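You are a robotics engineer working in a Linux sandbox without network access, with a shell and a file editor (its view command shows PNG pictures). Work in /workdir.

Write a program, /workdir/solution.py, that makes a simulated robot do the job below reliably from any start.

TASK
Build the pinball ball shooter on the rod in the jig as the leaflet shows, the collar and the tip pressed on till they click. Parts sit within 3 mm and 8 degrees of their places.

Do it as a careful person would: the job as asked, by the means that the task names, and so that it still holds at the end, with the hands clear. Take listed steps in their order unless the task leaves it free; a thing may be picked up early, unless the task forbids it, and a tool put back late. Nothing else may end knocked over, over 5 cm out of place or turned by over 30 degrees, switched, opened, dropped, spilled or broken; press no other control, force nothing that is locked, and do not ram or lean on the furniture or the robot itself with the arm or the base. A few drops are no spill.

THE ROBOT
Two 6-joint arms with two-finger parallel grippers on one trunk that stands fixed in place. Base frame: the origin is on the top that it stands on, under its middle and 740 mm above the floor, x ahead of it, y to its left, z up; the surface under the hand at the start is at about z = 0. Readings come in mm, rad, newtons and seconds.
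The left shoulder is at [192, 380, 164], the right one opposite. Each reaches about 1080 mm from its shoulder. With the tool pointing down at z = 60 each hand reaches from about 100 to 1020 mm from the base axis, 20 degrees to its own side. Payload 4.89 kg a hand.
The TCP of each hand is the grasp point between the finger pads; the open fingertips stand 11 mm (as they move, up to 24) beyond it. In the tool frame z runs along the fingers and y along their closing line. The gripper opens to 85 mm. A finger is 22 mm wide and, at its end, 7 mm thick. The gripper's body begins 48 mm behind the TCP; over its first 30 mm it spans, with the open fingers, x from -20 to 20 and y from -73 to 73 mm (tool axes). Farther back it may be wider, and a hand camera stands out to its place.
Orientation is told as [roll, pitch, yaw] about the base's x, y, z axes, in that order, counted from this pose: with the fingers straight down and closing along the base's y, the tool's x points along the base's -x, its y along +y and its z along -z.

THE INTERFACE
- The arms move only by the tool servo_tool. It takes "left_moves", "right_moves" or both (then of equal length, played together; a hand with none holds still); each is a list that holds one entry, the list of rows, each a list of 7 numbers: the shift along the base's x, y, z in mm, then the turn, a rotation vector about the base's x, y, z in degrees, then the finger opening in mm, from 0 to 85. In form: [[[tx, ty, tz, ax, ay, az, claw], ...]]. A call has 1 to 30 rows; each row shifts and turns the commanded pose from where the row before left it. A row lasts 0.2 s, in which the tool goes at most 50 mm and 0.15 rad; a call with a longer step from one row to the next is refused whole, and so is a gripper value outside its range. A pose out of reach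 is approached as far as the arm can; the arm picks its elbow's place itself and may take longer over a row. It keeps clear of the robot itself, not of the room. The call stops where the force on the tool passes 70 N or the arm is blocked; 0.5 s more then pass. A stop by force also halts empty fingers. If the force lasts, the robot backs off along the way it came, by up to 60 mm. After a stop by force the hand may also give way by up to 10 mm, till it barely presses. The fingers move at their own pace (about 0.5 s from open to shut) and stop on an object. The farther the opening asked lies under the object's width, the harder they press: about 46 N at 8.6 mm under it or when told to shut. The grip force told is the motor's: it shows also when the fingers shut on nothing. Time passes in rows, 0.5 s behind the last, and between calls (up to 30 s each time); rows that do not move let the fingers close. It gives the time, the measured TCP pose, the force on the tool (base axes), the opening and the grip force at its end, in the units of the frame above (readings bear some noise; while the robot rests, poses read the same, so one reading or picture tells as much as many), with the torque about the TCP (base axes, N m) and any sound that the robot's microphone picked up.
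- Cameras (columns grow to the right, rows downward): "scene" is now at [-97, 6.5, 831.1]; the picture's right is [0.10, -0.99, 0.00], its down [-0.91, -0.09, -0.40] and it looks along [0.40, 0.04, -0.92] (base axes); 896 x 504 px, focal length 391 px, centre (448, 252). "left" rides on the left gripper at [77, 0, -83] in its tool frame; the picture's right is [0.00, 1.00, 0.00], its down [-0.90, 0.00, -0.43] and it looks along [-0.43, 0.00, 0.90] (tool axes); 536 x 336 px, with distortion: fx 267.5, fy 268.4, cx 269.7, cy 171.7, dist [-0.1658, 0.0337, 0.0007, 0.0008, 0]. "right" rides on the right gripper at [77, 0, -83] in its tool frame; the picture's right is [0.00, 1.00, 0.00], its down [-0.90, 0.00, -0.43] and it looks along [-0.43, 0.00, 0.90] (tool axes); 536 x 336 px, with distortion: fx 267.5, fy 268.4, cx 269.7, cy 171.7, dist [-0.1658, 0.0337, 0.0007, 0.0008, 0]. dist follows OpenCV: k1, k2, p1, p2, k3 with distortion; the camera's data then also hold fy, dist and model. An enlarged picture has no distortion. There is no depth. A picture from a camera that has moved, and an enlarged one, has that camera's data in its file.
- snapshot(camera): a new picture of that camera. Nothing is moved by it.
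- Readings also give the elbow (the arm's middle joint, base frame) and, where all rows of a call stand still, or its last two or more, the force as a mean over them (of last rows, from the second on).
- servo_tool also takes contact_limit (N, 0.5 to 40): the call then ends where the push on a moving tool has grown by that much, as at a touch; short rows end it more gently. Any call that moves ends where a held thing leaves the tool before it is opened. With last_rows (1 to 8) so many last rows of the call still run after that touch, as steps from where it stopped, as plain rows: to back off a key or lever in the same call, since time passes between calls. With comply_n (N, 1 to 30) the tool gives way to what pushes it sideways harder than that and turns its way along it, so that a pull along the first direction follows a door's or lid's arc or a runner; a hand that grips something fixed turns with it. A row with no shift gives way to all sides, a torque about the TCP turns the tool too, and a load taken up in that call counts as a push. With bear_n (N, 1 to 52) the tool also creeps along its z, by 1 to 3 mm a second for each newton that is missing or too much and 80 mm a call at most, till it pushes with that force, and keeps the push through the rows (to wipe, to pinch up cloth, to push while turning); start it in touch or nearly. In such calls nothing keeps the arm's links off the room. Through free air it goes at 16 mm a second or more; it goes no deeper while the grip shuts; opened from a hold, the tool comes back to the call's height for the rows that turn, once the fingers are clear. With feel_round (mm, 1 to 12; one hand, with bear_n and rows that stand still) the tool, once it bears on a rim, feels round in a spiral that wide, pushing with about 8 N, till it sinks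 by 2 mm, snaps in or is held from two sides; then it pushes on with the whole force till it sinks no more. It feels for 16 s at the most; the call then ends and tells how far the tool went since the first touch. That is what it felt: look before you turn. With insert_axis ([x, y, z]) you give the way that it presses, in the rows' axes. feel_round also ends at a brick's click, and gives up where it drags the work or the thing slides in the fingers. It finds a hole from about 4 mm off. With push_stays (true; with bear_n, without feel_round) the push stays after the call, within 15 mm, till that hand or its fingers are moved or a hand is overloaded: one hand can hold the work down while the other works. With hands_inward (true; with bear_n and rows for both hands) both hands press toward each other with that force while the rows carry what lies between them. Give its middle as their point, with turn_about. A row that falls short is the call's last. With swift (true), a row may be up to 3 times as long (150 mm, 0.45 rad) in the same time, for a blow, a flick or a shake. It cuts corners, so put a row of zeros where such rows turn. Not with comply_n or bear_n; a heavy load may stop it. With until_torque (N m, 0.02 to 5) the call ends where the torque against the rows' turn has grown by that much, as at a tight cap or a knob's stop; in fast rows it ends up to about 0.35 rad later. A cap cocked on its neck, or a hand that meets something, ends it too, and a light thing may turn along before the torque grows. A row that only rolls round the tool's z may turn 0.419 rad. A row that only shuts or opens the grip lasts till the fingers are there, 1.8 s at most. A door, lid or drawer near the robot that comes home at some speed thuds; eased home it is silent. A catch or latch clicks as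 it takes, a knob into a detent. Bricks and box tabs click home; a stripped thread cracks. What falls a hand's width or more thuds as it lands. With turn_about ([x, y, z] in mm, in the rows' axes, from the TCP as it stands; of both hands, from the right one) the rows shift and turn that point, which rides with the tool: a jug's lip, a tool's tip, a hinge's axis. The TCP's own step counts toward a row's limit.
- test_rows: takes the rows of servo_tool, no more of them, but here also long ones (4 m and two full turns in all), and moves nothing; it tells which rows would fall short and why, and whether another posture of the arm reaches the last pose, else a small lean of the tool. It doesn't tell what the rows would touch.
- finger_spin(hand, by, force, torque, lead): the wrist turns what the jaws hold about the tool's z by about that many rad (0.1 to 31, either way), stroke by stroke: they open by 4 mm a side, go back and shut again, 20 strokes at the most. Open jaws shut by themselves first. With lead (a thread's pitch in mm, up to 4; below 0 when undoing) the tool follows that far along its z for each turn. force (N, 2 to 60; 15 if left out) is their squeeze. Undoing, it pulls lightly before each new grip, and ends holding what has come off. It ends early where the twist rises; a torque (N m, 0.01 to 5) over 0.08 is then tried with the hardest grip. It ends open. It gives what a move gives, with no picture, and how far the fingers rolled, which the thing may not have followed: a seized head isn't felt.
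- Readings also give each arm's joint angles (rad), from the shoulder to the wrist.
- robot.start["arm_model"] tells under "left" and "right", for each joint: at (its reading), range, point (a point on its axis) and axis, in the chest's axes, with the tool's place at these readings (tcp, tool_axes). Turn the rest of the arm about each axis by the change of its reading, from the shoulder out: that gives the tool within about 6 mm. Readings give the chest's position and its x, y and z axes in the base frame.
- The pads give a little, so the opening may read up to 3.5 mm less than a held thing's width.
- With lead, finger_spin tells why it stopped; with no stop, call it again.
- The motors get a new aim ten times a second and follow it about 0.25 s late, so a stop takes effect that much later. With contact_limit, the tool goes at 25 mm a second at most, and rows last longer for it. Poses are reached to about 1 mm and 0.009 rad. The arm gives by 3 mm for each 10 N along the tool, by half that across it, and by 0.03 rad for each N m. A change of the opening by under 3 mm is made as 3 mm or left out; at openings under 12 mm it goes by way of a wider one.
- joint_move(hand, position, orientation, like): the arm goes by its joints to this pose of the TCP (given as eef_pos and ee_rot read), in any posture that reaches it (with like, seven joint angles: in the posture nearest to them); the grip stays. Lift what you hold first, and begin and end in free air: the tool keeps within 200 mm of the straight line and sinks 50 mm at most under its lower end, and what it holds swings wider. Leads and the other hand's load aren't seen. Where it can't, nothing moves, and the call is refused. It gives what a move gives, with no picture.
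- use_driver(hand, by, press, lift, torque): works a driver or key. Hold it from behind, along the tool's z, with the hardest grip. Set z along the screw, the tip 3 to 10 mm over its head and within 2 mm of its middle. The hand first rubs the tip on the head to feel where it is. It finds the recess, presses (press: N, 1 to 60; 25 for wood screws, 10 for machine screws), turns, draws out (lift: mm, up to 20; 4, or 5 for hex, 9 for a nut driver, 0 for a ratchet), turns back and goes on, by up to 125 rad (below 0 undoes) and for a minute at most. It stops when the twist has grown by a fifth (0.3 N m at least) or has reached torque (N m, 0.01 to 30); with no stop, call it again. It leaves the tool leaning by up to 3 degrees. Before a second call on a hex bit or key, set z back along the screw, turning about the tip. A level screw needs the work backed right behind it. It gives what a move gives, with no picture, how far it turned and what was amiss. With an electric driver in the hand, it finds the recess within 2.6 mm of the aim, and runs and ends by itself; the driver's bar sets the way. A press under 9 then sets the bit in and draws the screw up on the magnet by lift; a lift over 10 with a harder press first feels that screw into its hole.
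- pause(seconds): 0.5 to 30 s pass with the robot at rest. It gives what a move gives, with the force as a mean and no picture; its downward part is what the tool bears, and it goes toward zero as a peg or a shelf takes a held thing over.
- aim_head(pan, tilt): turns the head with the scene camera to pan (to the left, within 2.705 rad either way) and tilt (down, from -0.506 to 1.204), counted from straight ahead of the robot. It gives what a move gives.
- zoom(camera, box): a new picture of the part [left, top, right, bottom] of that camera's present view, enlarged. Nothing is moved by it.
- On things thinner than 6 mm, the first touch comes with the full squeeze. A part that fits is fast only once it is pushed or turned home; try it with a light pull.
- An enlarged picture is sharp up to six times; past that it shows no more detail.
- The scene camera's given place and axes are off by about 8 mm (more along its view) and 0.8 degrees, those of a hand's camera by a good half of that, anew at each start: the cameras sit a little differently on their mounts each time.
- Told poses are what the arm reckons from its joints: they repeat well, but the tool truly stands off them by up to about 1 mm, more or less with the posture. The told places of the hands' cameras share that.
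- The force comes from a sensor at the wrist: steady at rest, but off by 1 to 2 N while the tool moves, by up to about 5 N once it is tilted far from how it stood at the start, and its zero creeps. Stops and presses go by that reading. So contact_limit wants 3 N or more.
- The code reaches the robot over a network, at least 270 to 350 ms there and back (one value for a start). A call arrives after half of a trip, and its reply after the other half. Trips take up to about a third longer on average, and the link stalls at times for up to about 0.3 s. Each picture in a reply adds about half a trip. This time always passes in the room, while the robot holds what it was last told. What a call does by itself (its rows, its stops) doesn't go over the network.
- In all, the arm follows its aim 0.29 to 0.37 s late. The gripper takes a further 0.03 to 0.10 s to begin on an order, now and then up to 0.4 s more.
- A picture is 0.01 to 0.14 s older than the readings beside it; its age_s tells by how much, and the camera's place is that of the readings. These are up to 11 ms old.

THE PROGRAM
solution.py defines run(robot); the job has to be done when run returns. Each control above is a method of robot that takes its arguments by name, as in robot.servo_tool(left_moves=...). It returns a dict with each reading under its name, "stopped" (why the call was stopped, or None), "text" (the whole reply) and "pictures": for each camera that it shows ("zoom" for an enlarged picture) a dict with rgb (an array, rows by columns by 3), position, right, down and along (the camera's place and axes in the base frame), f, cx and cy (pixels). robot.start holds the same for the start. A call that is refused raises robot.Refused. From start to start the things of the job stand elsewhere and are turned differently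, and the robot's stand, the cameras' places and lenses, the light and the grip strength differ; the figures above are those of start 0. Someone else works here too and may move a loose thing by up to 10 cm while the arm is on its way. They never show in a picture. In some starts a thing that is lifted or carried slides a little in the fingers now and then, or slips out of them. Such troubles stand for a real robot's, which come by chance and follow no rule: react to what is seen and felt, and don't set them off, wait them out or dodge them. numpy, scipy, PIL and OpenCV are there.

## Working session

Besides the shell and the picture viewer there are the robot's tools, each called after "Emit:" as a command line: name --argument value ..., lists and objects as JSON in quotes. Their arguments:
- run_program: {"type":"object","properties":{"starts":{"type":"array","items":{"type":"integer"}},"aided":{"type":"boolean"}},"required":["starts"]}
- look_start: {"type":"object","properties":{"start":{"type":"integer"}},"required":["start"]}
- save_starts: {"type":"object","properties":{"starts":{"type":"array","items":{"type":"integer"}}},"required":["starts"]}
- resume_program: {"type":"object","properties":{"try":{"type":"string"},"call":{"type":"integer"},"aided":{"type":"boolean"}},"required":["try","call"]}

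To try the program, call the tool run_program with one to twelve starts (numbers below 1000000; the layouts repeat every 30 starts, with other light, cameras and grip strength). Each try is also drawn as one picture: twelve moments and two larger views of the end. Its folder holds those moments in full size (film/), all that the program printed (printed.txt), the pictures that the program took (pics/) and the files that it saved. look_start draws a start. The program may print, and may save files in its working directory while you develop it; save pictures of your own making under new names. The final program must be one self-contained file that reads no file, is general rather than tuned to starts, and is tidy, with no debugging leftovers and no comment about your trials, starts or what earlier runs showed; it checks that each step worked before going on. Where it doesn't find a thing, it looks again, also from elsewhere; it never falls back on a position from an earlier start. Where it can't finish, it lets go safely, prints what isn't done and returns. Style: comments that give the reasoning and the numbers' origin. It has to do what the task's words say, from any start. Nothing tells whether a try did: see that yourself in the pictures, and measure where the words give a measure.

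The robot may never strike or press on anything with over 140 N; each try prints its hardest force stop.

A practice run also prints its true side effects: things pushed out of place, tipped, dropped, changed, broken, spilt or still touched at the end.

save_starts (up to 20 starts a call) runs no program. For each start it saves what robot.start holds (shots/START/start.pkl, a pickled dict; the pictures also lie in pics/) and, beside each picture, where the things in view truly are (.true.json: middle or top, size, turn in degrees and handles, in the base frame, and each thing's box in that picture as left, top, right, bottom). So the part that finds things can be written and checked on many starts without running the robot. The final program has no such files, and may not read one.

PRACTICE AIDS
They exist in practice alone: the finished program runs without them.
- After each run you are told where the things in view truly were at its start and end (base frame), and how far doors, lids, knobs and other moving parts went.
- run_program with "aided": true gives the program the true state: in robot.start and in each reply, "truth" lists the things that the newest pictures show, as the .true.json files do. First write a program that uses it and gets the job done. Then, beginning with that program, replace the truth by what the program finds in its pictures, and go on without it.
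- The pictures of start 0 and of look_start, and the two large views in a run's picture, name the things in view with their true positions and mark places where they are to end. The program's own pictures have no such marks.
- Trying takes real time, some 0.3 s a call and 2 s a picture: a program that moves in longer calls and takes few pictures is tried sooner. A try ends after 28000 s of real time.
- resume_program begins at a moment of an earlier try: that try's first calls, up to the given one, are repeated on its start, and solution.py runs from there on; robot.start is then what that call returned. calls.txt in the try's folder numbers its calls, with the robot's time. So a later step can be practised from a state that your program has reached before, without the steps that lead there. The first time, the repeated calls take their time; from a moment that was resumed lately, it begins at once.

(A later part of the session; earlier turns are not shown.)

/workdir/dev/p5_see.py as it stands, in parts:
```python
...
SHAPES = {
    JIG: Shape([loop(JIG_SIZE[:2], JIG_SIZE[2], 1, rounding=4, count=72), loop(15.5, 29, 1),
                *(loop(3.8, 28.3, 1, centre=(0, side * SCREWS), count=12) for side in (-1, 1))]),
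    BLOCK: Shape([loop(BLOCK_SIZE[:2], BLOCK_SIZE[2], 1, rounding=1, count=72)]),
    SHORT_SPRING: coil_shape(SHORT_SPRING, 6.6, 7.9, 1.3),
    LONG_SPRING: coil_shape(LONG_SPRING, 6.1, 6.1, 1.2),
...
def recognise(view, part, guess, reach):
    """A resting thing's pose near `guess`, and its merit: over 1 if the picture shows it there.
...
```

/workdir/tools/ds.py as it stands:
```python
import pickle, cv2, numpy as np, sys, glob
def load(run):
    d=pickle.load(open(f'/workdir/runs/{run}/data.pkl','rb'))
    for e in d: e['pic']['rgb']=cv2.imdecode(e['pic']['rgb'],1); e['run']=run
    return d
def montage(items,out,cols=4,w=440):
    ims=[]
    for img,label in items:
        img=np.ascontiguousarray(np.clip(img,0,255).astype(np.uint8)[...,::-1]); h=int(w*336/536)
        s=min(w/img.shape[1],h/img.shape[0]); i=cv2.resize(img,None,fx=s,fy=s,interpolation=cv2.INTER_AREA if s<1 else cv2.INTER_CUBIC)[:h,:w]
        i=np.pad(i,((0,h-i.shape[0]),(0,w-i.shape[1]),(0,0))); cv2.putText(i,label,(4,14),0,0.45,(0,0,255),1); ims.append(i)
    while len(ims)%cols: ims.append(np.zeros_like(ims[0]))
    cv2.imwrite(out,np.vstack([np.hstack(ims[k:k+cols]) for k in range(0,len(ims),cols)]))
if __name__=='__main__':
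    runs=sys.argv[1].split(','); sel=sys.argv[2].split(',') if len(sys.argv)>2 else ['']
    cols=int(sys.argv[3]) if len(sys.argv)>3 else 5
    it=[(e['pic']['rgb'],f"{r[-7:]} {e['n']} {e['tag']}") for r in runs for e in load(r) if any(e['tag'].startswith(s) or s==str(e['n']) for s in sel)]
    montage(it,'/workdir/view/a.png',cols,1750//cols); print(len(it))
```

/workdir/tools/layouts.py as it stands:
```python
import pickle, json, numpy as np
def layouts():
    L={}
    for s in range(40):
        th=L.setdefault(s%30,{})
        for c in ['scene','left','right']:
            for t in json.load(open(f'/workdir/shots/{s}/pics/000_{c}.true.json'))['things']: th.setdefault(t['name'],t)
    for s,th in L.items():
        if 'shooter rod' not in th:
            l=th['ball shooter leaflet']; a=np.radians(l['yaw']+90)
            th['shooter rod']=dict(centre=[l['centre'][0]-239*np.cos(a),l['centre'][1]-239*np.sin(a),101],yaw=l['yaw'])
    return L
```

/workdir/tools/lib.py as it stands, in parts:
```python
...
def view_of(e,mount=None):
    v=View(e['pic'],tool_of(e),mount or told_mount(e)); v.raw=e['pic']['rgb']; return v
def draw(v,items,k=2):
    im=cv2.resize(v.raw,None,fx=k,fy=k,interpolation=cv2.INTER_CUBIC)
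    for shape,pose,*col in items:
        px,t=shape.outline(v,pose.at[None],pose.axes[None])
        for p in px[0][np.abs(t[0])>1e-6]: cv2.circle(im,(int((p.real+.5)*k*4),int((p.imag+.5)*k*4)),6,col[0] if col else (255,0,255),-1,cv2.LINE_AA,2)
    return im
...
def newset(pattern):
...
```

```bash
cd /workdir && sed -n 330,337p runs/021_start5/calls.txt | cut -c1-160; python - <<'E'
exec(open('/workdir/tools/lib.py').read())
it=[]
for run,ns in (('021_start5',(237,331,378)),('021_start0',(302,358)),('021_start12',(267,)),('021_start24',(135,)),('021_start21',(152,))):
    for e in newset(run):
        if e['n'] in ns:
            v=view_of(e,e['mount']); f,m=recognise(v,e['part'],e['poses']['planned'],6)
            it.append((draw(v,[(SHAPES[e['part']],f)],1),f"{run} {e['n']} {m:.2f}"))
montage(it,'/workdir/view/a.png',4,435)
E
cat dev/x_bot.py | head -30
```

```text
330 544.6 s servo_tool
331 545.0 s zoom
332 546.6 s servo_tool
333 549.9 s servo_tool
334 551.3 s servo_tool
335 553.0 s servo_tool
336 554.4 s servo_tool
337 555.8 s servo_tool

np.set_printoptions(precision=2,suppress=True,linewidth=200)
class Bot:
    def __init__(s,robot):
        s.r=robot; s.last={}; s.room=Room(); s.T={}; s.note(robot.start)
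        s.grip={h:85 if s.last[h+'_opening']>80 else max(0,s.last[h+'_opening']-10*(s.last[h+'_grasp_force']>5)) for h in HANDS}
    def note(s,r):
        s.last.update(r)
        for t in r.get('truth',[]): s.T[t['name']]=t
        for h in HANDS: s.room.joints[h]=np.delete(s.last[h+'_joint angles'],2)
    def t(s,n): return [v for k,v in s.T.items() if n in k][0]
    def pose(s,h): return np.array(s.last[h+'_eef_pos'],float),Rotation.from_euler('xyz',s.last[h+'_ee_rot']).as_matrix()@TOOL_DOWN
    def rows(s,h,rows,tag='',**k):
        r=s.r.servo_tool(**{h+'_moves':[[list(map(float,x)) for x in rows]]},**k); s.note(r)
        if tag is not None: s.show(h,r,tag)
        return r
    def show(s,h,r,tag=''):
        extra=[l for l in r['text'].split('\n') if not l.startswith(('left','right','chest','clock','head'))]
        print(f"{tag} t={r['clock']}",r[h+'_eef_pos'],r[h+'_ee_rot'],'F',r[h+'_wrist_force'],'op',r[h+'_opening'],r[h+'_grasp_force'],extra)
    def move(s,h,p=None,R=None,grip=None,step=40,hold=0,**k):
        p0,Rc=s.pose(h)
        if grip is not None: s.grip[h]=grip
        p=p0 if p is None else np.array(p,float); R=Rc if R is None else R
        w=Rotation.from_matrix(R@Rc.T).as_rotvec(degrees=True)
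        n=int(max(1,np.ceil(np.linalg.norm(p-p0)/step),np.ceil(np.linalg.norm(w)/7.5)))
        rows=[[*((p-p0)/n),*(w/n),s.grip[h]]]*n+[[0]*6+[s.grip[h]]]*hold
        for i in range(0,len(rows),30):
            r=s.rows(h,rows[i:i+30],**k)
            if r['stopped']: break
        return r
```

View /workdir/view/a.png

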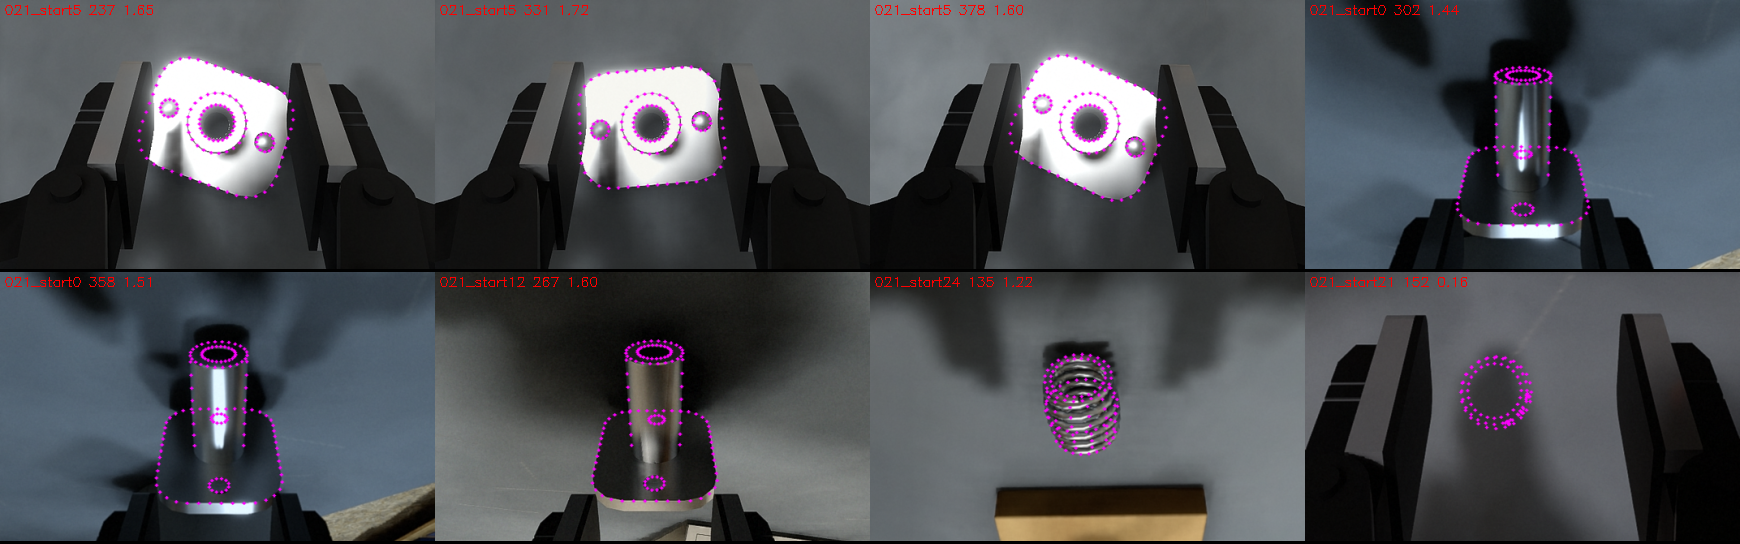

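```bash
cd /workdir && ls && wc -l dev/*.py && cat dev/p1_geom.py
```

```text
__pycache__
build.sh
dev
pics
runs
shots
solution.py
start0
tools
view
   175 dev/a_job.py
    34 dev/e1.py
    31 dev/e2.py
    33 dev/e3.py
    36 dev/e4.py
    11 dev/e5.py
    18 dev/e6.py
    49 dev/lib0.py
   246 dev/old_p5.py
   339 dev/p1_geom.py
   357 dev/p2_plan.py
   131 dev/p3_motion.py
   117 dev/p4_view.py
   275 dev/p5_see.py
   215 dev/p6_find.py
   296 dev/p7_job.py
    59 dev/x_bot.py
    16 dev/z_drop.py
    77 dev/z_spy.py
    20 dev/z_topple.py
  2535 total
import re
from collections import Counter, deque
from dataclasses import dataclass, replace
from itertools import product

import cv2
import numpy as np
from scipy import ndimage, optimize
from scipy.spatial.transform import Rotation

# --------------------------------------------------------------------------------------
# Geometry (mm and rad, base frame, unless a name or a comment says otherwise)
# --------------------------------------------------------------------------------------
UP = np.array([0.0, 0.0, 1.0])
TOOL_DOWN = np.diag([-1.0, 1.0, -1.0])      # the tool's axes at roll = pitch = yaw = 0
HANDS = ("right", "left")


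def turn(vector):
    return Rotation.from_rotvec(vector).as_matrix()


def heading(angle):
    return np.array([np.cos(angle), np.sin(angle), 0.0])


def bearing(vector):
    return np.arctan2(vector[1], vector[0])


def unit(vector):
    return vector / np.linalg.norm(vector, axis=-1, keepdims=True)


def wrap(angle, period=2 * np.pi):
    return (angle + period / 2) % period - period / 2


def attitude(azimuth, lean):
    """Tool axes with the wrist leaning toward `azimuth` and the camera on the upper side.
    A negative lean tips the wrist the other way, with the camera underneath."""
    return turn(azimuth * UP) @ turn([0, lean, 0]) @ TOOL_DOWN


# --------------------------------------------------------------------------------------
# The arms. Link lengths and joint ranges are those of robot.start["arm_model"], whose
# third joint is a dummy; the left arm is the mirror image of the right one.
# --------------------------------------------------------------------------------------
SHOULDER = np.array([60.0, -420.0, 164.0])
UPPER_ARM, FOREARM, SIDE_STEP, WRIST_STEP, HAND_LENGTH = 425.0, 392.0, 134.0, 100.0, 242.0
# Ranges less a reserve of about 0.1 rad; the elbow stays bent and the wrist off its singular pose.
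JOINT_LOW = np.array([-2.87, -1.55, 0.25, -1.05, 0.25, -2.95])
JOINT_HIGH = np.array([2.87, 1.85, 2.76, 4.66, 2.87, 2.95])
MIRROR = {"right": np.array([1.0, 1.0, 1.0]), "left": np.array([1.0, -1.0, 1.0])}


def other(hand):
    return HANDS[hand == "right"]


def usable(joints):
    """Which postures are in range, with the wrist well out from the base's axis. Over that axis
    the smallest step of the tool would swing the whole arm round."""
    _, lift, elbow, pitch, _, _ = joints.T
    out = UPPER_ARM * np.sin(lift) + FOREARM * np.sin(lift + elbow) + WRIST_STEP * np.cos(lift + elbow - pitch)
    return np.all((joints > JOINT_LOW) & (joints < JOINT_HIGH), axis=1) & (out > 70)


def forward(hand, joints):
    """TCP, tool axes and the landmarks of the links for an (n, 6) array of joint angles."""
    pan, lift, elbow, pitch, swing, roll = np.atleast_2d(joints).T[:, :, None]
    out = np.cos(pan) * [1, 0, 0] + np.sin(pan) * [0, 1, 0]
    side = np.cross(UP, out)
    at_elbow = SHOULDER + UPPER_ARM * (np.sin(lift) * out + np.cos(lift) * UP)
    at_wrist = at_elbow + FOREARM * (np.sin(lift + elbow) * out + np.cos(lift + elbow) * UP)
    dip = lift + elbow - pitch
    ahead = np.cos(dip) * out - np.sin(dip) * UP
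    below = -np.sin(dip) * out - np.cos(dip) * UP
    z = np.sin(swing) * below + np.cos(swing) * side
    across = np.sin(swing) * side - np.cos(swing) * below
    x = np.sin(roll) * across - np.cos(roll) * ahead
    y = np.sin(roll) * ahead + np.cos(roll) * across
    tcp = at_wrist + SIDE_STEP * side + WRIST_STEP * ahead + HAND_LENGTH * z
    m = MIRROR[hand]
    axes = np.stack([x * m, y * m * m[1], z * m], axis=2)
    return tcp * m, axes, (SHOULDER * m + 0 * tcp, at_elbow * m, at_wrist * m, side * m, ahead * m)


def inverse(hand, tcp, axes):
    """Elbow-up joint angles, (n, 6), for n poses; rows of NaN where a pose is out of range."""
    m = MIRROR[hand]
    axes = np.reshape(axes, (-1, 3, 3))
    x, z = axes[:, :, 0] * m, axes[:, :, 2] * m
    hub = np.atleast_2d(tcp) * m - HAND_LENGTH * z - SHOULDER
    x, z = np.broadcast_to(x, hub.shape), np.broadcast_to(z, hub.shape)

    def dot(a, b):
        return np.sum(a * b, axis=1)

    with np.errstate(invalid="ignore", divide="ignore"):
        pan = wrap(bearing(hub.T) - np.arcsin(SIDE_STEP / np.hypot(hub[:, 0], hub[:, 1])))
        out = np.stack([np.cos(pan), np.sin(pan), 0 * pan], axis=1)
        side = np.cross(UP, out)
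        swing = np.arccos(dot(z, side))
        dip = np.arctan2(-dot(z, out), -z[:, 2])
        ahead = np.cos(dip)[:, None] * out - np.sin(dip)[:, None] * UP
        reach, rise = dot(hub - WRIST_STEP * ahead, out), hub[:, 2] - WRIST_STEP * ahead[:, 2]
        elbow = np.arccos((reach**2 + rise**2 - UPPER_ARM**2 - FOREARM**2) / (2 * UPPER_ARM * FOREARM))
        lift = np.arctan2(reach, rise) - np.arctan2(FOREARM * np.sin(elbow), UPPER_ARM + FOREARM * np.cos(elbow))
        roll = np.arctan2(dot(x, np.cross(ahead, z)), -dot(x, ahead))
        joints = np.stack([pan, lift, elbow, lift + elbow - dip, swing, roll], axis=1)
        joints[~usable(joints)] = np.nan
    return joints


def finger_reach(opening):
    """How far the fingertips stand beyond the TCP: 11 mm open, 24 mm shut, on the arc of
    their 57 mm parallel links."""
    return np.sqrt(57.0**2 - (opening / 2 - 4.5) ** 2) - 32.5


def hand_bubbles(opening):
    """The hand as spheres in the tool frame, a row each: x, y, z, radius and the gap to keep.
    The sizes are read from pictures of the gripper and rounded up."""
    tip, half = finger_reach(opening), opening / 2
    both = (-1, 1)
    pads = [(7 * i, j * (half + 3.6), tip - 4, 4, 2) for i in both for j in both]
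    fingers = [(4 * i, j * (half + 6.5), tip - back, 7.5, 2) for i in both for j in both for back in (13, 25, 37)]
    knuckle, heel = np.array([half + 27.5, tip - 49]), np.array([55 + 0.1 * opening, -65 - 0.3 * opening])
    outer = [(7 * i, j * y, z, 9, 3) for i in both for j in both for y, z in np.linspace(knuckle, heel, 4)]
    inner = [(0, j * y, z, 19, 3) for j in both for y, z in np.linspace([half + 8, tip - 56], [22, -86], 3)]
    palm = [(0, 0, -64, 18, 3), (0, 0, -118, 43, 5)]
    fittings = [(84, 0, -98, 21, 6), (55, 0, -114, 14, 6), (-43, 0, -95, 19, 3), (-43, 0, -110, 19, 3)]
    wrist = [(0, 0, -z, 45, 10) for z in (145, 178, 211, 244, 270)]
    return np.array(pads + fingers + outer + inner + palm + fittings + wrist)


def bubbles(hand, joints, opening):
    """A whole arm as spheres: centres (n, k, 3), radii and gaps, from the fingertips inward."""
    tcp, axes, (shoulder, elbow, wrist, side, ahead) = forward(hand, joints)
    on_hand = hand_bubbles(opening)
    centres = [tcp[:, None] + on_hand[:, :3] @ axes.transpose(0, 2, 1)]
    radii, gaps = list(on_hand[:, 3]), list(on_hand[:, 4])
    links = ((wrist + SIDE_STEP * side - 25 * ahead, wrist + SIDE_STEP * side + 60 * ahead, 46, 3),
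             (wrist - 20 * side, wrist + 90 * side, 46, 4),
             (wrist + 7 * side, elbow + 7 * side, 48, 9),
             (elbow + 10 * side, elbow + 155 * side, 66, 4),
             (elbow + 138 * side, shoulder + 138 * side, 56, 8),
             (shoulder + 150 * side, shoulder, 66, 4),
             (shoulder - 50 * UP, shoulder - 100 * UP, 68, 2))
    for a, b, radius, count in links:
        centres.append(a[:, None] + np.linspace(0, 1, count)[:, None] * (b - a)[:, None])
        radii += [radius] * count
        gaps += [14] * count
    return np.concatenate(centres, axis=1), np.array(radii), np.array(gaps)


# Ranges of spheres, in the order in which bubbles() lists them.
FINGERS, BODY, GRIPPER = slice(0, 16), slice(38, 49), slice(0, 46)
HAND_AND_WRIST, LONG_LINKS, MOVING = slice(0, 56), slice(59, None), slice(0, -3)


def spacing(points, centres):
    """Distances from points (..., n, 3) to centres (..., m, 3), as (..., n, m)."""
    square = (np.sum(points**2, -1)[..., None] + np.sum(centres**2, -1)[..., None, :]
              - 2 * points @ np.swapaxes(centres, -1, -2))
    return np.sqrt(np.maximum(square, 0))


# --------------------------------------------------------------------------------------
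# The room, as named solids. A solid is a function that gives the distance of points.
# --------------------------------------------------------------------------------------
def capsule(a, b, radius):
    a, b = np.array(a, float), np.array(b, float)

    def distance(points):
        share = np.clip((points - a) @ (b - a) / ((b - a) @ (b - a) + 1e-9), 0, 1)
        return np.linalg.norm(points - a - share[..., None] * (b - a), axis=-1) - radius
    return distance


def slab(centre, size, yaw=0.0, rounding=0.0):
    """A box turned about z; `rounding` rounds its upright edges, up to a cylinder."""
    half, axes = np.array(size) / 2 - [rounding, rounding, 0], turn(yaw * UP)

    def distance(points):
        over = np.abs((points - centre) @ axes) - half
        flat = np.hypot(np.maximum(over[..., 0], 0), np.maximum(over[..., 1], 0)) - rounding
        return np.hypot(np.maximum(flat, 0), np.maximum(over[..., 2], 0))
    return distance


def half_space(point, outward):
    return lambda points: (points - point) @ outward


def easel(foot, facing):
    """A leaflet: an A3 sheet that leans back on a stand, as a wedge. `foot` is the middle of
    its lower edge and `facing` the way from its front to its back."""
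    axes = turn(facing * UP)

    def distance(points):
        deep, wide, high = np.moveaxis((points - foot) @ axes, -1, 0)
        profile = np.max([high * 0.485 - deep * 0.875, high - 265, deep - 193], axis=0)
        return np.hypot(np.maximum(profile, 0), np.maximum(np.abs(wide) - 210, 0))
    return distance


ARM_BASES = [capsule(SHOULDER * mirror * [1, 1, 0], SHOULDER * mirror, 68) for mirror in MIRROR.values()]


class Room:
    """What the arms have to keep clear of, and ways through it."""

    def __init__(self):
        # The robot's own trunk: a round foot, a plate on it and a mast that leans back.
        self.solids = {"table": half_space(np.zeros(3), UP),
                       "foot": slab([0, 0, 36], [104, 104, 72], rounding=52),
                       "plate": slab([-22, 0, 84], [196, 56, 26]),
                       "mast": capsule([0, 0, 95], [-150, 0, 750], 26),
                       "head": capsule([-150, -60, 830], [-150, 60, 830], 110)}
        self.joints, self.parks = {}, {}
        self.random = np.random.default_rng(0)

    def idle_arm(self, hand, parked=False):
        """Spheres of the arm that isn't `hand`, where it is or where it would be parked."""
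        centres, radii, _ = bubbles(other(hand), (self.parks if parked else self.joints)[other(hand)], 85)
        return centres[0], radii

    def clearances(self, hand, joints, opening, ignore=(), touch=(), parked=False):
        """The free distance round each moving sphere in each posture, and the gaps to keep.
        Solids in `ignore` don't count, those in `touch` may be as near the fingers as they like."""
        joints = np.atleast_2d(joints)
        valid = usable(joints)
        centres, radii, gaps = bubbles(hand, joints[valid], opening)
        moving = centres[:, MOVING]
        others, sizes = self.idle_arm(hand, parked)
        nearest = (spacing(moving, others) - sizes).min(axis=2)
        own = spacing(centres[:, GRIPPER], centres[:, LONG_LINKS]) - radii[LONG_LINKS] - 10
        nearest[:, GRIPPER] = np.minimum(nearest[:, GRIPPER], own.min(axis=2))
        for name, solid in self.solids.items():
            if name not in ignore:
                # The arms' bases stand in the unsurveyed ground, so only hands are kept out of it.
                which = HAND_AND_WRIST if name.startswith("unseen") else slice(None)
                distance = solid(moving[:, which])
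                if name in touch:
                    distance[:, FINGERS] = np.inf
                nearest[:, which] = np.minimum(nearest[:, which], distance)
        result = np.full((len(joints), moving.shape[1]), -999.0)
        result[valid] = nearest - radii[MOVING]
        return result, gaps[MOVING]

    def leeway(self, *arguments, **options):
        """For each posture the least clearance, as a multiple of the gap to keep: 1 is enough."""
        clearances, gaps = self.clearances(*arguments, **options)
        return (clearances / gaps).min(axis=1)

    def unhidden(self, eyes, points, ignore=()):
        """Whether the straight lines from points to eyes pass all solids."""
        eyes, points = np.broadcast_arrays(np.atleast_2d(eyes), np.atleast_2d(points))
        samples = points[:, None] + np.linspace(0, 1, 36)[:, None] ** 1.5 * (eyes - points)[:, None]
        return np.all([solid(samples).min(axis=1) > 1 for name, solid in self.solids.items()
                       if name not in ("table", "block", "pegs", *ignore) and not name.startswith("unseen")], axis=0)

    def in_sight(self, hand, joints, eyes, points, ignore=()):
        """Whether they also pass the idle arm, and the fingers and long links of the arm that
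        looks (`joints`: one posture, or one for each line)."""
        eyes, points = np.broadcast_arrays(np.atleast_2d(eyes), np.atleast_2d(points))
        rays = (eyes - points)[:, None]
        own, radii, _ = bubbles(hand, joints, 85)
        idle = self.idle_arm(hand)[0]
        clear = self.unhidden(eyes, points, ignore)
        for centres, sizes in ((own[:, FINGERS], radii[FINGERS] + 5), (own[:, LONG_LINKS], radii[LONG_LINKS]),
                               (idle[BODY.start:], radii[BODY.start:])):
            offsets = centres - points[:, None]
            shares = np.clip(np.sum(offsets * rays, axis=2) / np.sum(rays**2, axis=2), 0, 1)
            clear &= np.all(np.linalg.norm(offsets - shares[..., None] * rays, axis=2) > sizes, axis=1)
        return clear

    @staticmethod
    def between(a, b, step=0.02):
        count = int(np.abs(b - a).max() / step) + 2
        return a + np.linspace(0, 1, count)[:, None] * (b - a)

    def route(self, hand, goal, opening, load=0.0):
        """Postures that lead from where the arm is to `goal`, or None: straight in joint space if
        that is free, else by a detour. A held part stands out from the fingertips by `load`."""
        start = self.joints[hand]
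        if not usable(goal[None])[0]:
            return None
        ends, gaps = self.clearances(hand, [start, goal], opening)
        heights = forward(hand, [start, goal])[0][:, 2]

        def free(a, b, step=0.02):
            # Near a tight end a sphere may be as close to things as it is at that end. The hand
            # doesn't dip toward the table, where a part may have been moved.
            path = self.between(a, b, step)
            allowed = np.min([end - 1.5 + 60 * np.abs(path - pose).max(axis=1, keepdims=True)
                              for end, pose in zip(ends, (start, goal))], axis=0)
            return (forward(hand, path)[0][:, 2].min() > min(*heights, 150) - 10
                    and np.all(self.clearances(hand, path, opening)[0] >= np.minimum(allowed, wanted)))

        def shifted(joints, by):
            tcp, axes, _ = forward(hand, joints)
            return inverse(hand, tcp + by, axes)

        def exits(joints):
            """The posture itself, and the openest ones to which the hand can be drawn from it."""
            ways = [UP] + [unit(UP + slope * heading(k * np.pi / 4)) for slope in (0.4, 1.2) for k in range(8)]
            options = shifted(joints, np.array([length * way for length in (70, 180) for way in ways]))
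            room = np.minimum(self.clearances(hand, options, opening)[0] - wanted, 20).min(axis=1)
            return [joints] + [options[k] for k in np.argsort(-room, kind="stable")[:12]
                               if room[k] > 0 and free(joints, options[k])][:3]

        # In transit the lagging arm cuts corners, so it keeps 35 mm, or 18 if there's no such way.
        for berth in (35.0, 18.0):
            wanted = np.full(len(gaps), berth)
            wanted[FINGERS] += load
            ways = [[]] + [[shifted(end, max(top - height, 0) * UP)[0] for end, height in zip((start, goal), heights)]
                           for top in (130, 200, 270, 340, 420)]
            for way in ways:
                way = [start, *way, goal]
                if not np.isnan(way).any() and all(free(a, b) for a, b in zip(way, way[1:])):
                    return way
            # Random stations round the direct way, with the arm drawn in or raised.
            heads, tails = exits(start), exits(goal)
            stations = start + self.random.uniform(0, 1, (600, 6)) * (goal - start)
            stations += self.random.normal([0, -0.2, -0.2, -0.4, 0, 0], 0.4, (600, 6))
            stations = stations[np.all(self.clearances(hand, stations, opening)[0] > wanted, axis=1)]
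            stations = sorted(stations, key=lambda s: np.linalg.norm(s - start) + np.linalg.norm(s - goal))
            for station in heads[1:] + tails[1:] + stations[:50]:
                links = []
                for options in (heads, tails):
                    links += [next((end for end in options if free(end, station, 0.1) and free(end, station)), None)]
                    if links[-1] is None:
                        break
                else:
                    return [start, links[0], station, links[1], goal]
        return None
```

```bash
cd /workdir && cat dev/p2_*.py
```

```text
# --------------------------------------------------------------------------------------
# The parts. Sizes are measured in enlarged pictures; the seats follow from stacking the
# parts, in the leaflet's order, on the knob that stands out of the jig.
# --------------------------------------------------------------------------------------
ROD_TOP = 196.0
JIG_SIZE = np.array([70.0, 110.0, 28.0])
BLOCK_SIZE = np.array([150.0, 60.0, 10.0])      # the board on whose peg the long spring waits
FLANGE = np.array([56.0, 44.0, 5.0])


@dataclass(frozen=True)
class Part:
    name: str
    radius: float               # where it is gripped
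    length: float
    seat: float = 0.0           # height of its lower face in the finished shooter
    grip_height: float = 0.0    # of the fingers' lowest corner over that face
    clicks: bool = False


SHORT_SPRING = Part("short spring", 9.0, 19.0, 32.0, 3.0)
HOUSING = Part("housing", 9.25, 45.0, 51.0, 22.0)
LONG_SPRING = Part("long spring", 7.0, 67.0, 96.0, 30.0)
COLLAR = Part("collar", 9.0, 10.0, 164.0, 2.0, clicks=True)
TIP = Part("tip", 8.0, 22.0, 180.5, 3.0, clicks=True)
PARTS = (SHORT_SPRING, HOUSING, LONG_SPRING, COLLAR, TIP)
# These two stay where they are, but they are looked for in the same way.
JIG = Part("jig", JIG_SIZE[0] / 2, JIG_SIZE[2])
BLOCK = Part("block", BLOCK_SIZE[1] / 2, BLOCK_SIZE[2])


@dataclass
class Pose:
    """A frame. A part's origin is the middle of its lower face, its z its own axis and its x,
    for the housing, the flange's length."""
    at: np.ndarray
    axes: np.ndarray

    def __matmul__(self, other):
        return Pose(self.at + self.axes @ other.at, self.axes @ other.axes)

    def inverted(self):
        return Pose(-self.axes.T @ self.at, self.axes.T)

    def place(self, points):
        return self.at + np.asarray(points, float) @ self.axes.T

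    def shifted(self, by):
        return Pose(self.at + by, self.axes)

    @property
    def upright(self):
        return self.axes[2, 2] > 0.9


def standing(at, yaw=0.0):
    return Pose(np.array(at, float), turn(yaw * UP))


def lying(part, ground, yaw, edge=0):
    """A part on its side over a point, with its upper end toward `yaw`. The housing then slopes,
    since it rests on one of its flange's edges."""
    slope = np.arctan2(FLANGE[edge] / 2 - part.radius, part.length - FLANGE[2]) if part is HOUSING else 0
    axes = turn(yaw * UP) @ turn([0, np.pi / 2 + slope, 0]) @ turn(edge * np.pi / 2 * UP)
    height = part.radius * np.cos(slope) + part.length / 2 * np.sin(slope)
    return Pose(ground + height * UP - part.length / 2 * axes[:, 2], axes)


def middle_of(part, pose):
    return pose.place(part.length / 2 * UP)


def ground_of(part, pose):
    """The point of its support under a resting part."""
    if pose.upright:
        return pose.at
    return middle_of(part, pose) * [1, 1, 0] + (pose.place(part.length * UP)[2] - part.radius) * UP


def swung(part, pose, angle):
    """The part turned about the vertical through its middle."""
    axes = turn(angle * UP) @ pose.axes
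    return Pose(middle_of(part, pose) - part.length / 2 * axes[:, 2], axes)


def solid_of(part, pose):
    back = pose.inverted()
    pieces = [slab(part.length / 2 * UP, [2 * part.radius] * 2 + [part.length], rounding=part.radius)]
    if part is HOUSING:
        pieces.append(slab(FLANGE[2] / 2 * UP, FLANGE + [0, 0, 4], rounding=8))
    if part is BLOCK:
        pieces = [slab(part.length / 2 * UP, BLOCK_SIZE)]
    return lambda points: np.min([piece(back.place(points)) for piece in pieces], axis=0)


def pegs_of(block):
    """The block has a peg in its middle and one 50 mm toward either this or that end."""
    pegs = [slab(block.place([x, 0, 15]), [10, 10, 12], rounding=5) for x in (-50, 0, 50)]
    return lambda points: np.min([peg(points) for peg in pegs], axis=0)


# --------------------------------------------------------------------------------------
# Choosing a grip. With the tool leaning by 40 degrees the hand camera looks straight down
# the held part's bore, and the rod passes the palm, so that a part can be led down to its
# seat. Other leans are taken as the room demands. A part that lies on its side is gripped
# from above and turned upright by tipping the whole hand.
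# --------------------------------------------------------------------------------------
CAMERA_AT = np.array([77.0, 0.0, -83.0])
CAMERA_AXES = Rotation.from_matrix(np.array([[0, 1, 0], [-0.903, 0, -0.43], [-0.43, 0, 0.903]]).T).as_matrix()
PAD_HALF_WIDTH = 11.0
AZIMUTHS = np.radians(np.arange(0, 360, 7.5))
# Ways down beside a part: the room per finger, and the slant (see way_up). The later ones serve
# in tight spots and under overhangs.
APPROACHES = ((8.0, 0.0), (5.0, 0.0), (3.0, 0.0), (5.0, 1.5), (3.0, 1.5))


@dataclass
class Grip:
    hand: str
    tool: Pose          # the tool's pose as the fingers shut
    held: Pose          # the part's pose in the tool frame
    width: float        # of the part between the pads
    opening: float      # on the way down
    slant: float        # of that way
    cost: float
    goal: Pose = None   # the part's pose where it is to be let go, for a move across the table


def grip_poses(part, pose, to_rod):
    """Tool poses that would hold the part: a list of (pose, width, cost)."""
    found = []
    if pose.upright:
        tip = finger_reach(2 * part.radius)
        for degrees in (40, 32, 48, 24, 12, 0) if to_rod else (30, 15, 0, -15, -30, 45):
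            lean = np.radians(degrees)
            # The part's axis runs through the pad's lowest corner, or its end when upright.
            x = -(PAD_HALF_WIDTH - 1) * np.clip(degrees / 40, -1, 1)
            height = part.grip_height + (PAD_HALF_WIDTH - abs(x)) * abs(np.sin(lean))
            for azimuth in AZIMUTHS:
                axes = attitude(azimuth, lean)
                found.append((Pose(pose.place(height * UP) - axes @ [x, 0, tip], axes), 2 * part.radius,
                              abs(degrees - (40 if to_rod else 30)) / 30))
        return found
    way = bearing(pose.axes[:, 2])
    # (azimuth, width, place along the axis, cost): across the body with the camera at the upper
    # end, as the rod needs it. For a mere move also the other way round, by one end only, or by
    # the two end faces. The housing's flange leaves just the first way.
    holds = [(way + np.pi, 2 * part.radius, part.length * (0.7 if part is HOUSING else 0.5), 0.0)]
    freely = not to_rod and part is not HOUSING
    if freely:
        holds = [(way + half_turn, 2 * part.radius, part.length * share, 2 * abs(share - 0.5))
                 for half_turn in (0, np.pi) for share in (0.5, 0.25, 0.75, 0.1, 0.9)]
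        holds += [(way + side * np.pi / 2, part.length, part.length / 2, 1.0) for side in (-1, 1) if part is TIP]
    for azimuth, width, along, extra in holds:
        for degrees in range(-36, 49 if freely else 13, 12):
            lean = np.radians(degrees)
            axes = attitude(azimuth, lean)
            # The lowest corner passes 2 mm over the table, and the stretch of the pad that is
            # level with the part's axis is centred on the place to be held.
            corner = np.array([-PAD_HALF_WIDTH * np.copysign(1, lean), 0, finger_reach(width)])
            depth, slope = part.radius - 2.0, max(abs(np.tan(lean)), 1e-6)
            away = min(depth / slope, (2 * PAD_HALF_WIDTH - depth * abs(np.sin(lean))) / np.cos(lean))
            shift = np.copysign(1, lean) * (away - depth * slope) / 2 * heading(azimuth)
            found.append((Pose(pose.place(along * UP) - depth * UP + shift - axes @ corner, axes), width,
                          extra + abs(degrees - (-24 if to_rod else 0)) / 60))
    return found


def way_up(axes, slant):
    """The hand's shift for each mm that it rises: straight up, or also back toward its wrist."""
    return UP - slant * axes[..., 2] * [1, 1, 0]


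def hover_height(part, pose):
    """How far over its gripping pose the hand waits: the fingertips clear the part by 25 mm."""
    return 25 + (part.length - part.grip_height if pose.upright else 2 * part.radius)


def lowest_on_rod(part, held):
    """The lowest height to which the hand can lead the part (`held` is its pose in the tool
    frame) before the rod's top comes too near the palm or the camera."""
    spheres = hand_bubbles(2 * part.radius)[BODY]
    x, y, z = held.inverted().place(spheres[:, :3]).T
    room = (spheres[:, 3] + spheres[:, 4] + 4) ** 2 - x**2 - y**2
    return max([part.seat, *(ROD_TOP - z + np.sqrt(np.abs(room)))[room > 0]])


def angles_between(axes, others):
    """The angles by which each of `axes` differs from the nearest of `others`; pi if there is none."""
    traces = np.einsum("nij,mij->nm", axes, np.reshape(others, (-1, 3, 3)))
    return np.arccos(np.clip((traces.max(axis=1, initial=-1) - 1) / 2, -1, 1))


def crowding(tools, opening):
    """A cost for nearing the arms' bases, from which the robot itself keeps up to 35 mm."""
    spheres = hand_bubbles(opening)
    centres = np.array([tool.place(spheres[:, :3]) for tool in tools])
    gaps = np.minimum(*(base(centres) for base in ARM_BASES)) - spheres[:, 3]
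    return np.maximum(40 - gaps.min(axis=1), 0) / 15


class Planner:
    def __init__(self, room, jig, hand):
        self.room, self.jig = room, jig     # the jig's x points at the leaflet, its y along its length
        self.hand = hand                    # the one at work; the other is parked
        self.tried = []                     # grips chosen so far; if the part is still there, one has failed

    def column(self, hand, tools, rises, opening, ignore=(), touch=(), slant=0.0):
        """Leeway (at most 3) of each tool pose when it is raised by each of `rises`."""
        at, axes = np.array([t.at for t in tools]), np.array([t.axes for t in tools])
        least = np.full(len(tools), 3.0)
        for rise in rises:
            alive = least >= 1
            if alive.any():
                joints = inverse(hand, at[alive] + rise * way_up(axes[alive], slant), axes[alive])
                least[alive] = np.minimum(least[alive], self.room.leeway(hand, joints, opening, ignore, touch, True))
        return least

    def travel_cost(self, hand, tools, start=None):
        joints = inverse(hand, np.array([t.at for t in tools]), np.array([t.axes for t in tools]))
        start = self.room.joints[hand] if start is None else start
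        return 0.08 * np.nan_to_num(np.linalg.norm(joints - start, axis=1), nan=99)

    def on_table(self, hand, part, pose, tools, opening, slant=0.0):
        """Leeway of the fingers' way down beside a part that rests at `pose`."""
        height = ground_of(part, pose)[2]
        supports = ["table"] + [thing.name for thing in (BLOCK, JIG) if height > thing.length - 3]
        rises = np.linspace(0, hover_height(part, pose) + 15, 5)
        return self.column(hand, tools, rises, opening, (part.name,), supports, slant)

    def blind(self, part, pose, tools, slant):
        """For which of the tool poses the camera wouldn't see the part while the hand waits over it."""
        eyes = [tool.place(CAMERA_AT) + hover_height(part, pose) * way_up(tool.axes, slant) for tool in tools]
        return ~self.room.unhidden(eyes, middle_of(part, pose), (part.name,))

    def down_the_rod(self, hand, tools, rises, opening, start=None, extra=0.0):
        """The tool poses whose way down the rod is free, with their costs, the best first."""
        leeway = self.column(hand, tools, rises, opening, ("rod", "stack"))
        costs = self.travel_cost(hand, tools, start) + 0.4 * (3 - leeway) + extra
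        return [(tools[k], costs[k]) for k in np.argsort(costs) if leeway[k] >= 1]

    def grips(self, part, pose, to_rod):
        """The grips that the room allows, the best first. A spring or the collar on its side may
        go on with either end up."""
        either_end = to_rod and not pose.upright and part not in (HOUSING, TIP)
        candidates = [(*found, seen_as) for seen_as in [pose, swung(part, pose, np.pi)][:1 + either_end]
                      for found in grip_poses(part, seen_as, to_rod)]
        failed = [grip for grip in self.tried if to_rod == (grip.goal is None)
                  and np.linalg.norm(middle_of(part, grip.tool @ grip.held) - middle_of(part, pose)) < 4]
        result = []
        for hand, width in product(HANDS, {c[1] for c in candidates}):
            rest = [c for c in candidates if c[1] == width]
            spoilt = [grip.tool.axes for grip in failed if grip.hand == hand]
            for tightness, (side_room, slant) in enumerate(APPROACHES):
                if not rest or slant and ground_of(part, pose)[2] > 5:      # on the block it may stand on a peg
                    break
                tools, opening = [c[0] for c in rest], width + 2 * side_room
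                leeway = self.on_table(hand, part, pose, tools, opening, slant)
                unlike = angles_between(np.array([tool.axes for tool in tools]), spoilt)
                costs = (self.travel_cost(hand, tools) + 0.8 * (hand != self.hand) + 4 * np.maximum(0.5 - unlike, 0)
                         + 0.4 * (3 - leeway) + 0.5 * tightness + crowding(tools, opening)
                         + 2 * self.blind(part, pose, tools, slant))
                result += [Grip(hand, tool, tool.inverted() @ seen_as, width, opening, slant, own_cost + cost)
                           for (tool, _, own_cost, seen_as), gap, cost, angle in zip(rest, leeway, costs, unlike)
                           if gap >= 1 and angle > 0.05]
                rest = [c for c, gap in zip(rest, leeway) if -10 < gap < 1]
        return sorted(result, key=lambda grip: grip.cost)

    def onto_rod(self, hand, part, held, start=None):
        """Tool poses, with their costs, that put the held part's lower face at the rod's top, and
        how far down it can be led from there: a hand that is nearly level has to stop higher up.
        The housing goes on askew only if it has to, since it must then be turned afterward."""
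        tools = [self.jig @ standing(ROD_TOP * UP, spin) @ held.inverted() for spin in AZIMUTHS]
        askew = np.abs(wrap(AZIMUTHS - np.pi / 2, np.pi)) * (part is HOUSING)
        for stop in (0, 10, 30, 55, 100):
            depth = max(ROD_TOP - lowest_on_rod(part, held) - stop, ROD_TOP - TIP.seat)
            ways = self.down_the_rod(hand, tools, np.linspace(45, -depth, 5), 2 * part.radius + 16, start,
                                     2 * (askew > 0.01) + askew + stop / 60)
            if ways:
                break
        return ways, depth

    def straight_to_rod(self, part, pose, most_fall):
        best, tried = None, Counter()
        for grip in self.grips(part, pose, True):
            kind = (grip.hand, round(grip.held.axes[2, 2], 2))
            if best and grip.cost > best.cost:
                break
            # Round parts in the same hold have the same ways onto the rod, so two tries tell.
            if tried[kind] >= (12 if part is HOUSING else 2):
                continue
            tried[kind] += 1
            ways, depth = self.onto_rod(grip.hand, part, grip.held, inverse(grip.hand, grip.tool.at, grip.tool.axes)[0])
            if ways and ROD_TOP - depth - part.seat <= most_fall and (not best or grip.cost + ways[0][1] < best.cost):
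                best = replace(grip, cost=grip.cost + ways[0][1])
        return best

    def by_way_of_table(self, part, pose, most_fall):
        """A grip with which the part is first moved to an open spot, from where it can go on."""
        grips = self.grips(part, pose, False)[:30]
        ground = ground_of(part, pose)
        spots = self.jig.place([(x, y, 0) for x in range(-160, 101, 40) for y in range(-320, 321, 40)])
        free = np.min([solid(spots + z * UP) for name, solid in self.room.solids.items()
                       for z in (10, 90) if name not in ("table", part.name)], axis=0)
        spots, free = spots[free > 55], free[free > 55]
        order = np.argsort(np.linalg.norm(spots - ground, axis=1) - 3 * np.minimum(free, 110))
        for spot, spin in product(spots[order[:30]], np.radians([0, 45, -45, 90, -90, 135, -135, 180])):
            goal = swung(part, pose, spin).shifted(spot - ground)
            for hand in dict.fromkeys(grip.hand for grip in grips):
                own = [grip for grip in grips if grip.hand == hand]
                tools = [goal @ grip.held.inverted() for grip in own]
                fine = (self.on_table(hand, part, goal, tools, 40) >= 1.5) & (crowding(tools, 40) == 0)
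                if fine.any() and own[np.argmax(fine)].cost < grips[0].cost + 1:
                    onward = self.straight_to_rod(part, goal, most_fall)
                    if onward and onward.cost < 2:
                        return replace(own[np.argmax(fine)], goal=goal)
        return None

    def plan(self, part, pose):
        """A spring may slide the last 60 mm by itself, which is less than a hand's width. Only
        if no move across the table helps is a longer slide accepted."""
        return (self.straight_to_rod(part, pose, 60) or self.by_way_of_table(part, pose, 60)
                or self.straight_to_rod(part, pose, ROD_TOP))

    def choose_parks(self):
        """For each arm a folded posture that keeps its shoulder and hand far from the work."""
        work = self.jig.place([(x, y, 200) for x in (-120, 100) for y in (-250, 0, 250)])
        for hand in HANDS:
            pans = np.linspace(JOINT_LOW[0] + 0.1, JOINT_HIGH[0] - 0.1, 29)
            options = np.array([[pan, *FOLDED] for pan in pans])
            centres, radii, _ = bubbles(hand, options, 85)
            distance = (spacing(centres, work) - radii[:, None]).min(axis=1)
            merit = np.minimum(distance, 300).mean(axis=1) - 6 * np.abs(pans - self.room.joints[hand][0])
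            free = self.room.clearances(hand, options, 85)[0].min(axis=1) > 35
            self.room.parks[hand] = self.room.joints[hand]
            for index in np.argsort(-merit):
                if free[index] and self.room.route(hand, options[index], 85):
                    self.room.parks[hand] = options[index]
                    break


FOLDED = (-0.15, 0.5, 0.35, np.pi / 2, 0.0)     # the joints after the first: upright, hand down


def furnish(room, jig):
    """What follows from the jig's place. The table is 800 mm deep, with the jig 480 mm from
    the wall; beyond the surveyed width there may be other work as tall as a leaflet."""
    facing = bearing(jig.axes[:, 0])
    room.solids["jig"] = slab(jig.place(JIG_SIZE[2] / 2 * UP), JIG_SIZE + [0, 0, 2], facing)
    room.solids["rod"] = capsule(jig.at, jig.place(ROD_TOP * UP), 6)
    room.solids["wall"] = half_space(jig.place([465, 0, 0]), -jig.axes[:, 0])
    for side in (-1, 1):
        room.solids[f"unseen {side}"] = slab(jig.place([0, side * 940, 0]), [1000, 1000, 70], facing)
        room.solids[f"unseen {side} far"] = slab(jig.place([0, side * 1070, 0]), [1000, 1000, 170], facing)
        room.solids[f"unseen {side} back"] = slab(jig.place([630, side * 980, 0]), [1000, 1000, 550], facing)
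```

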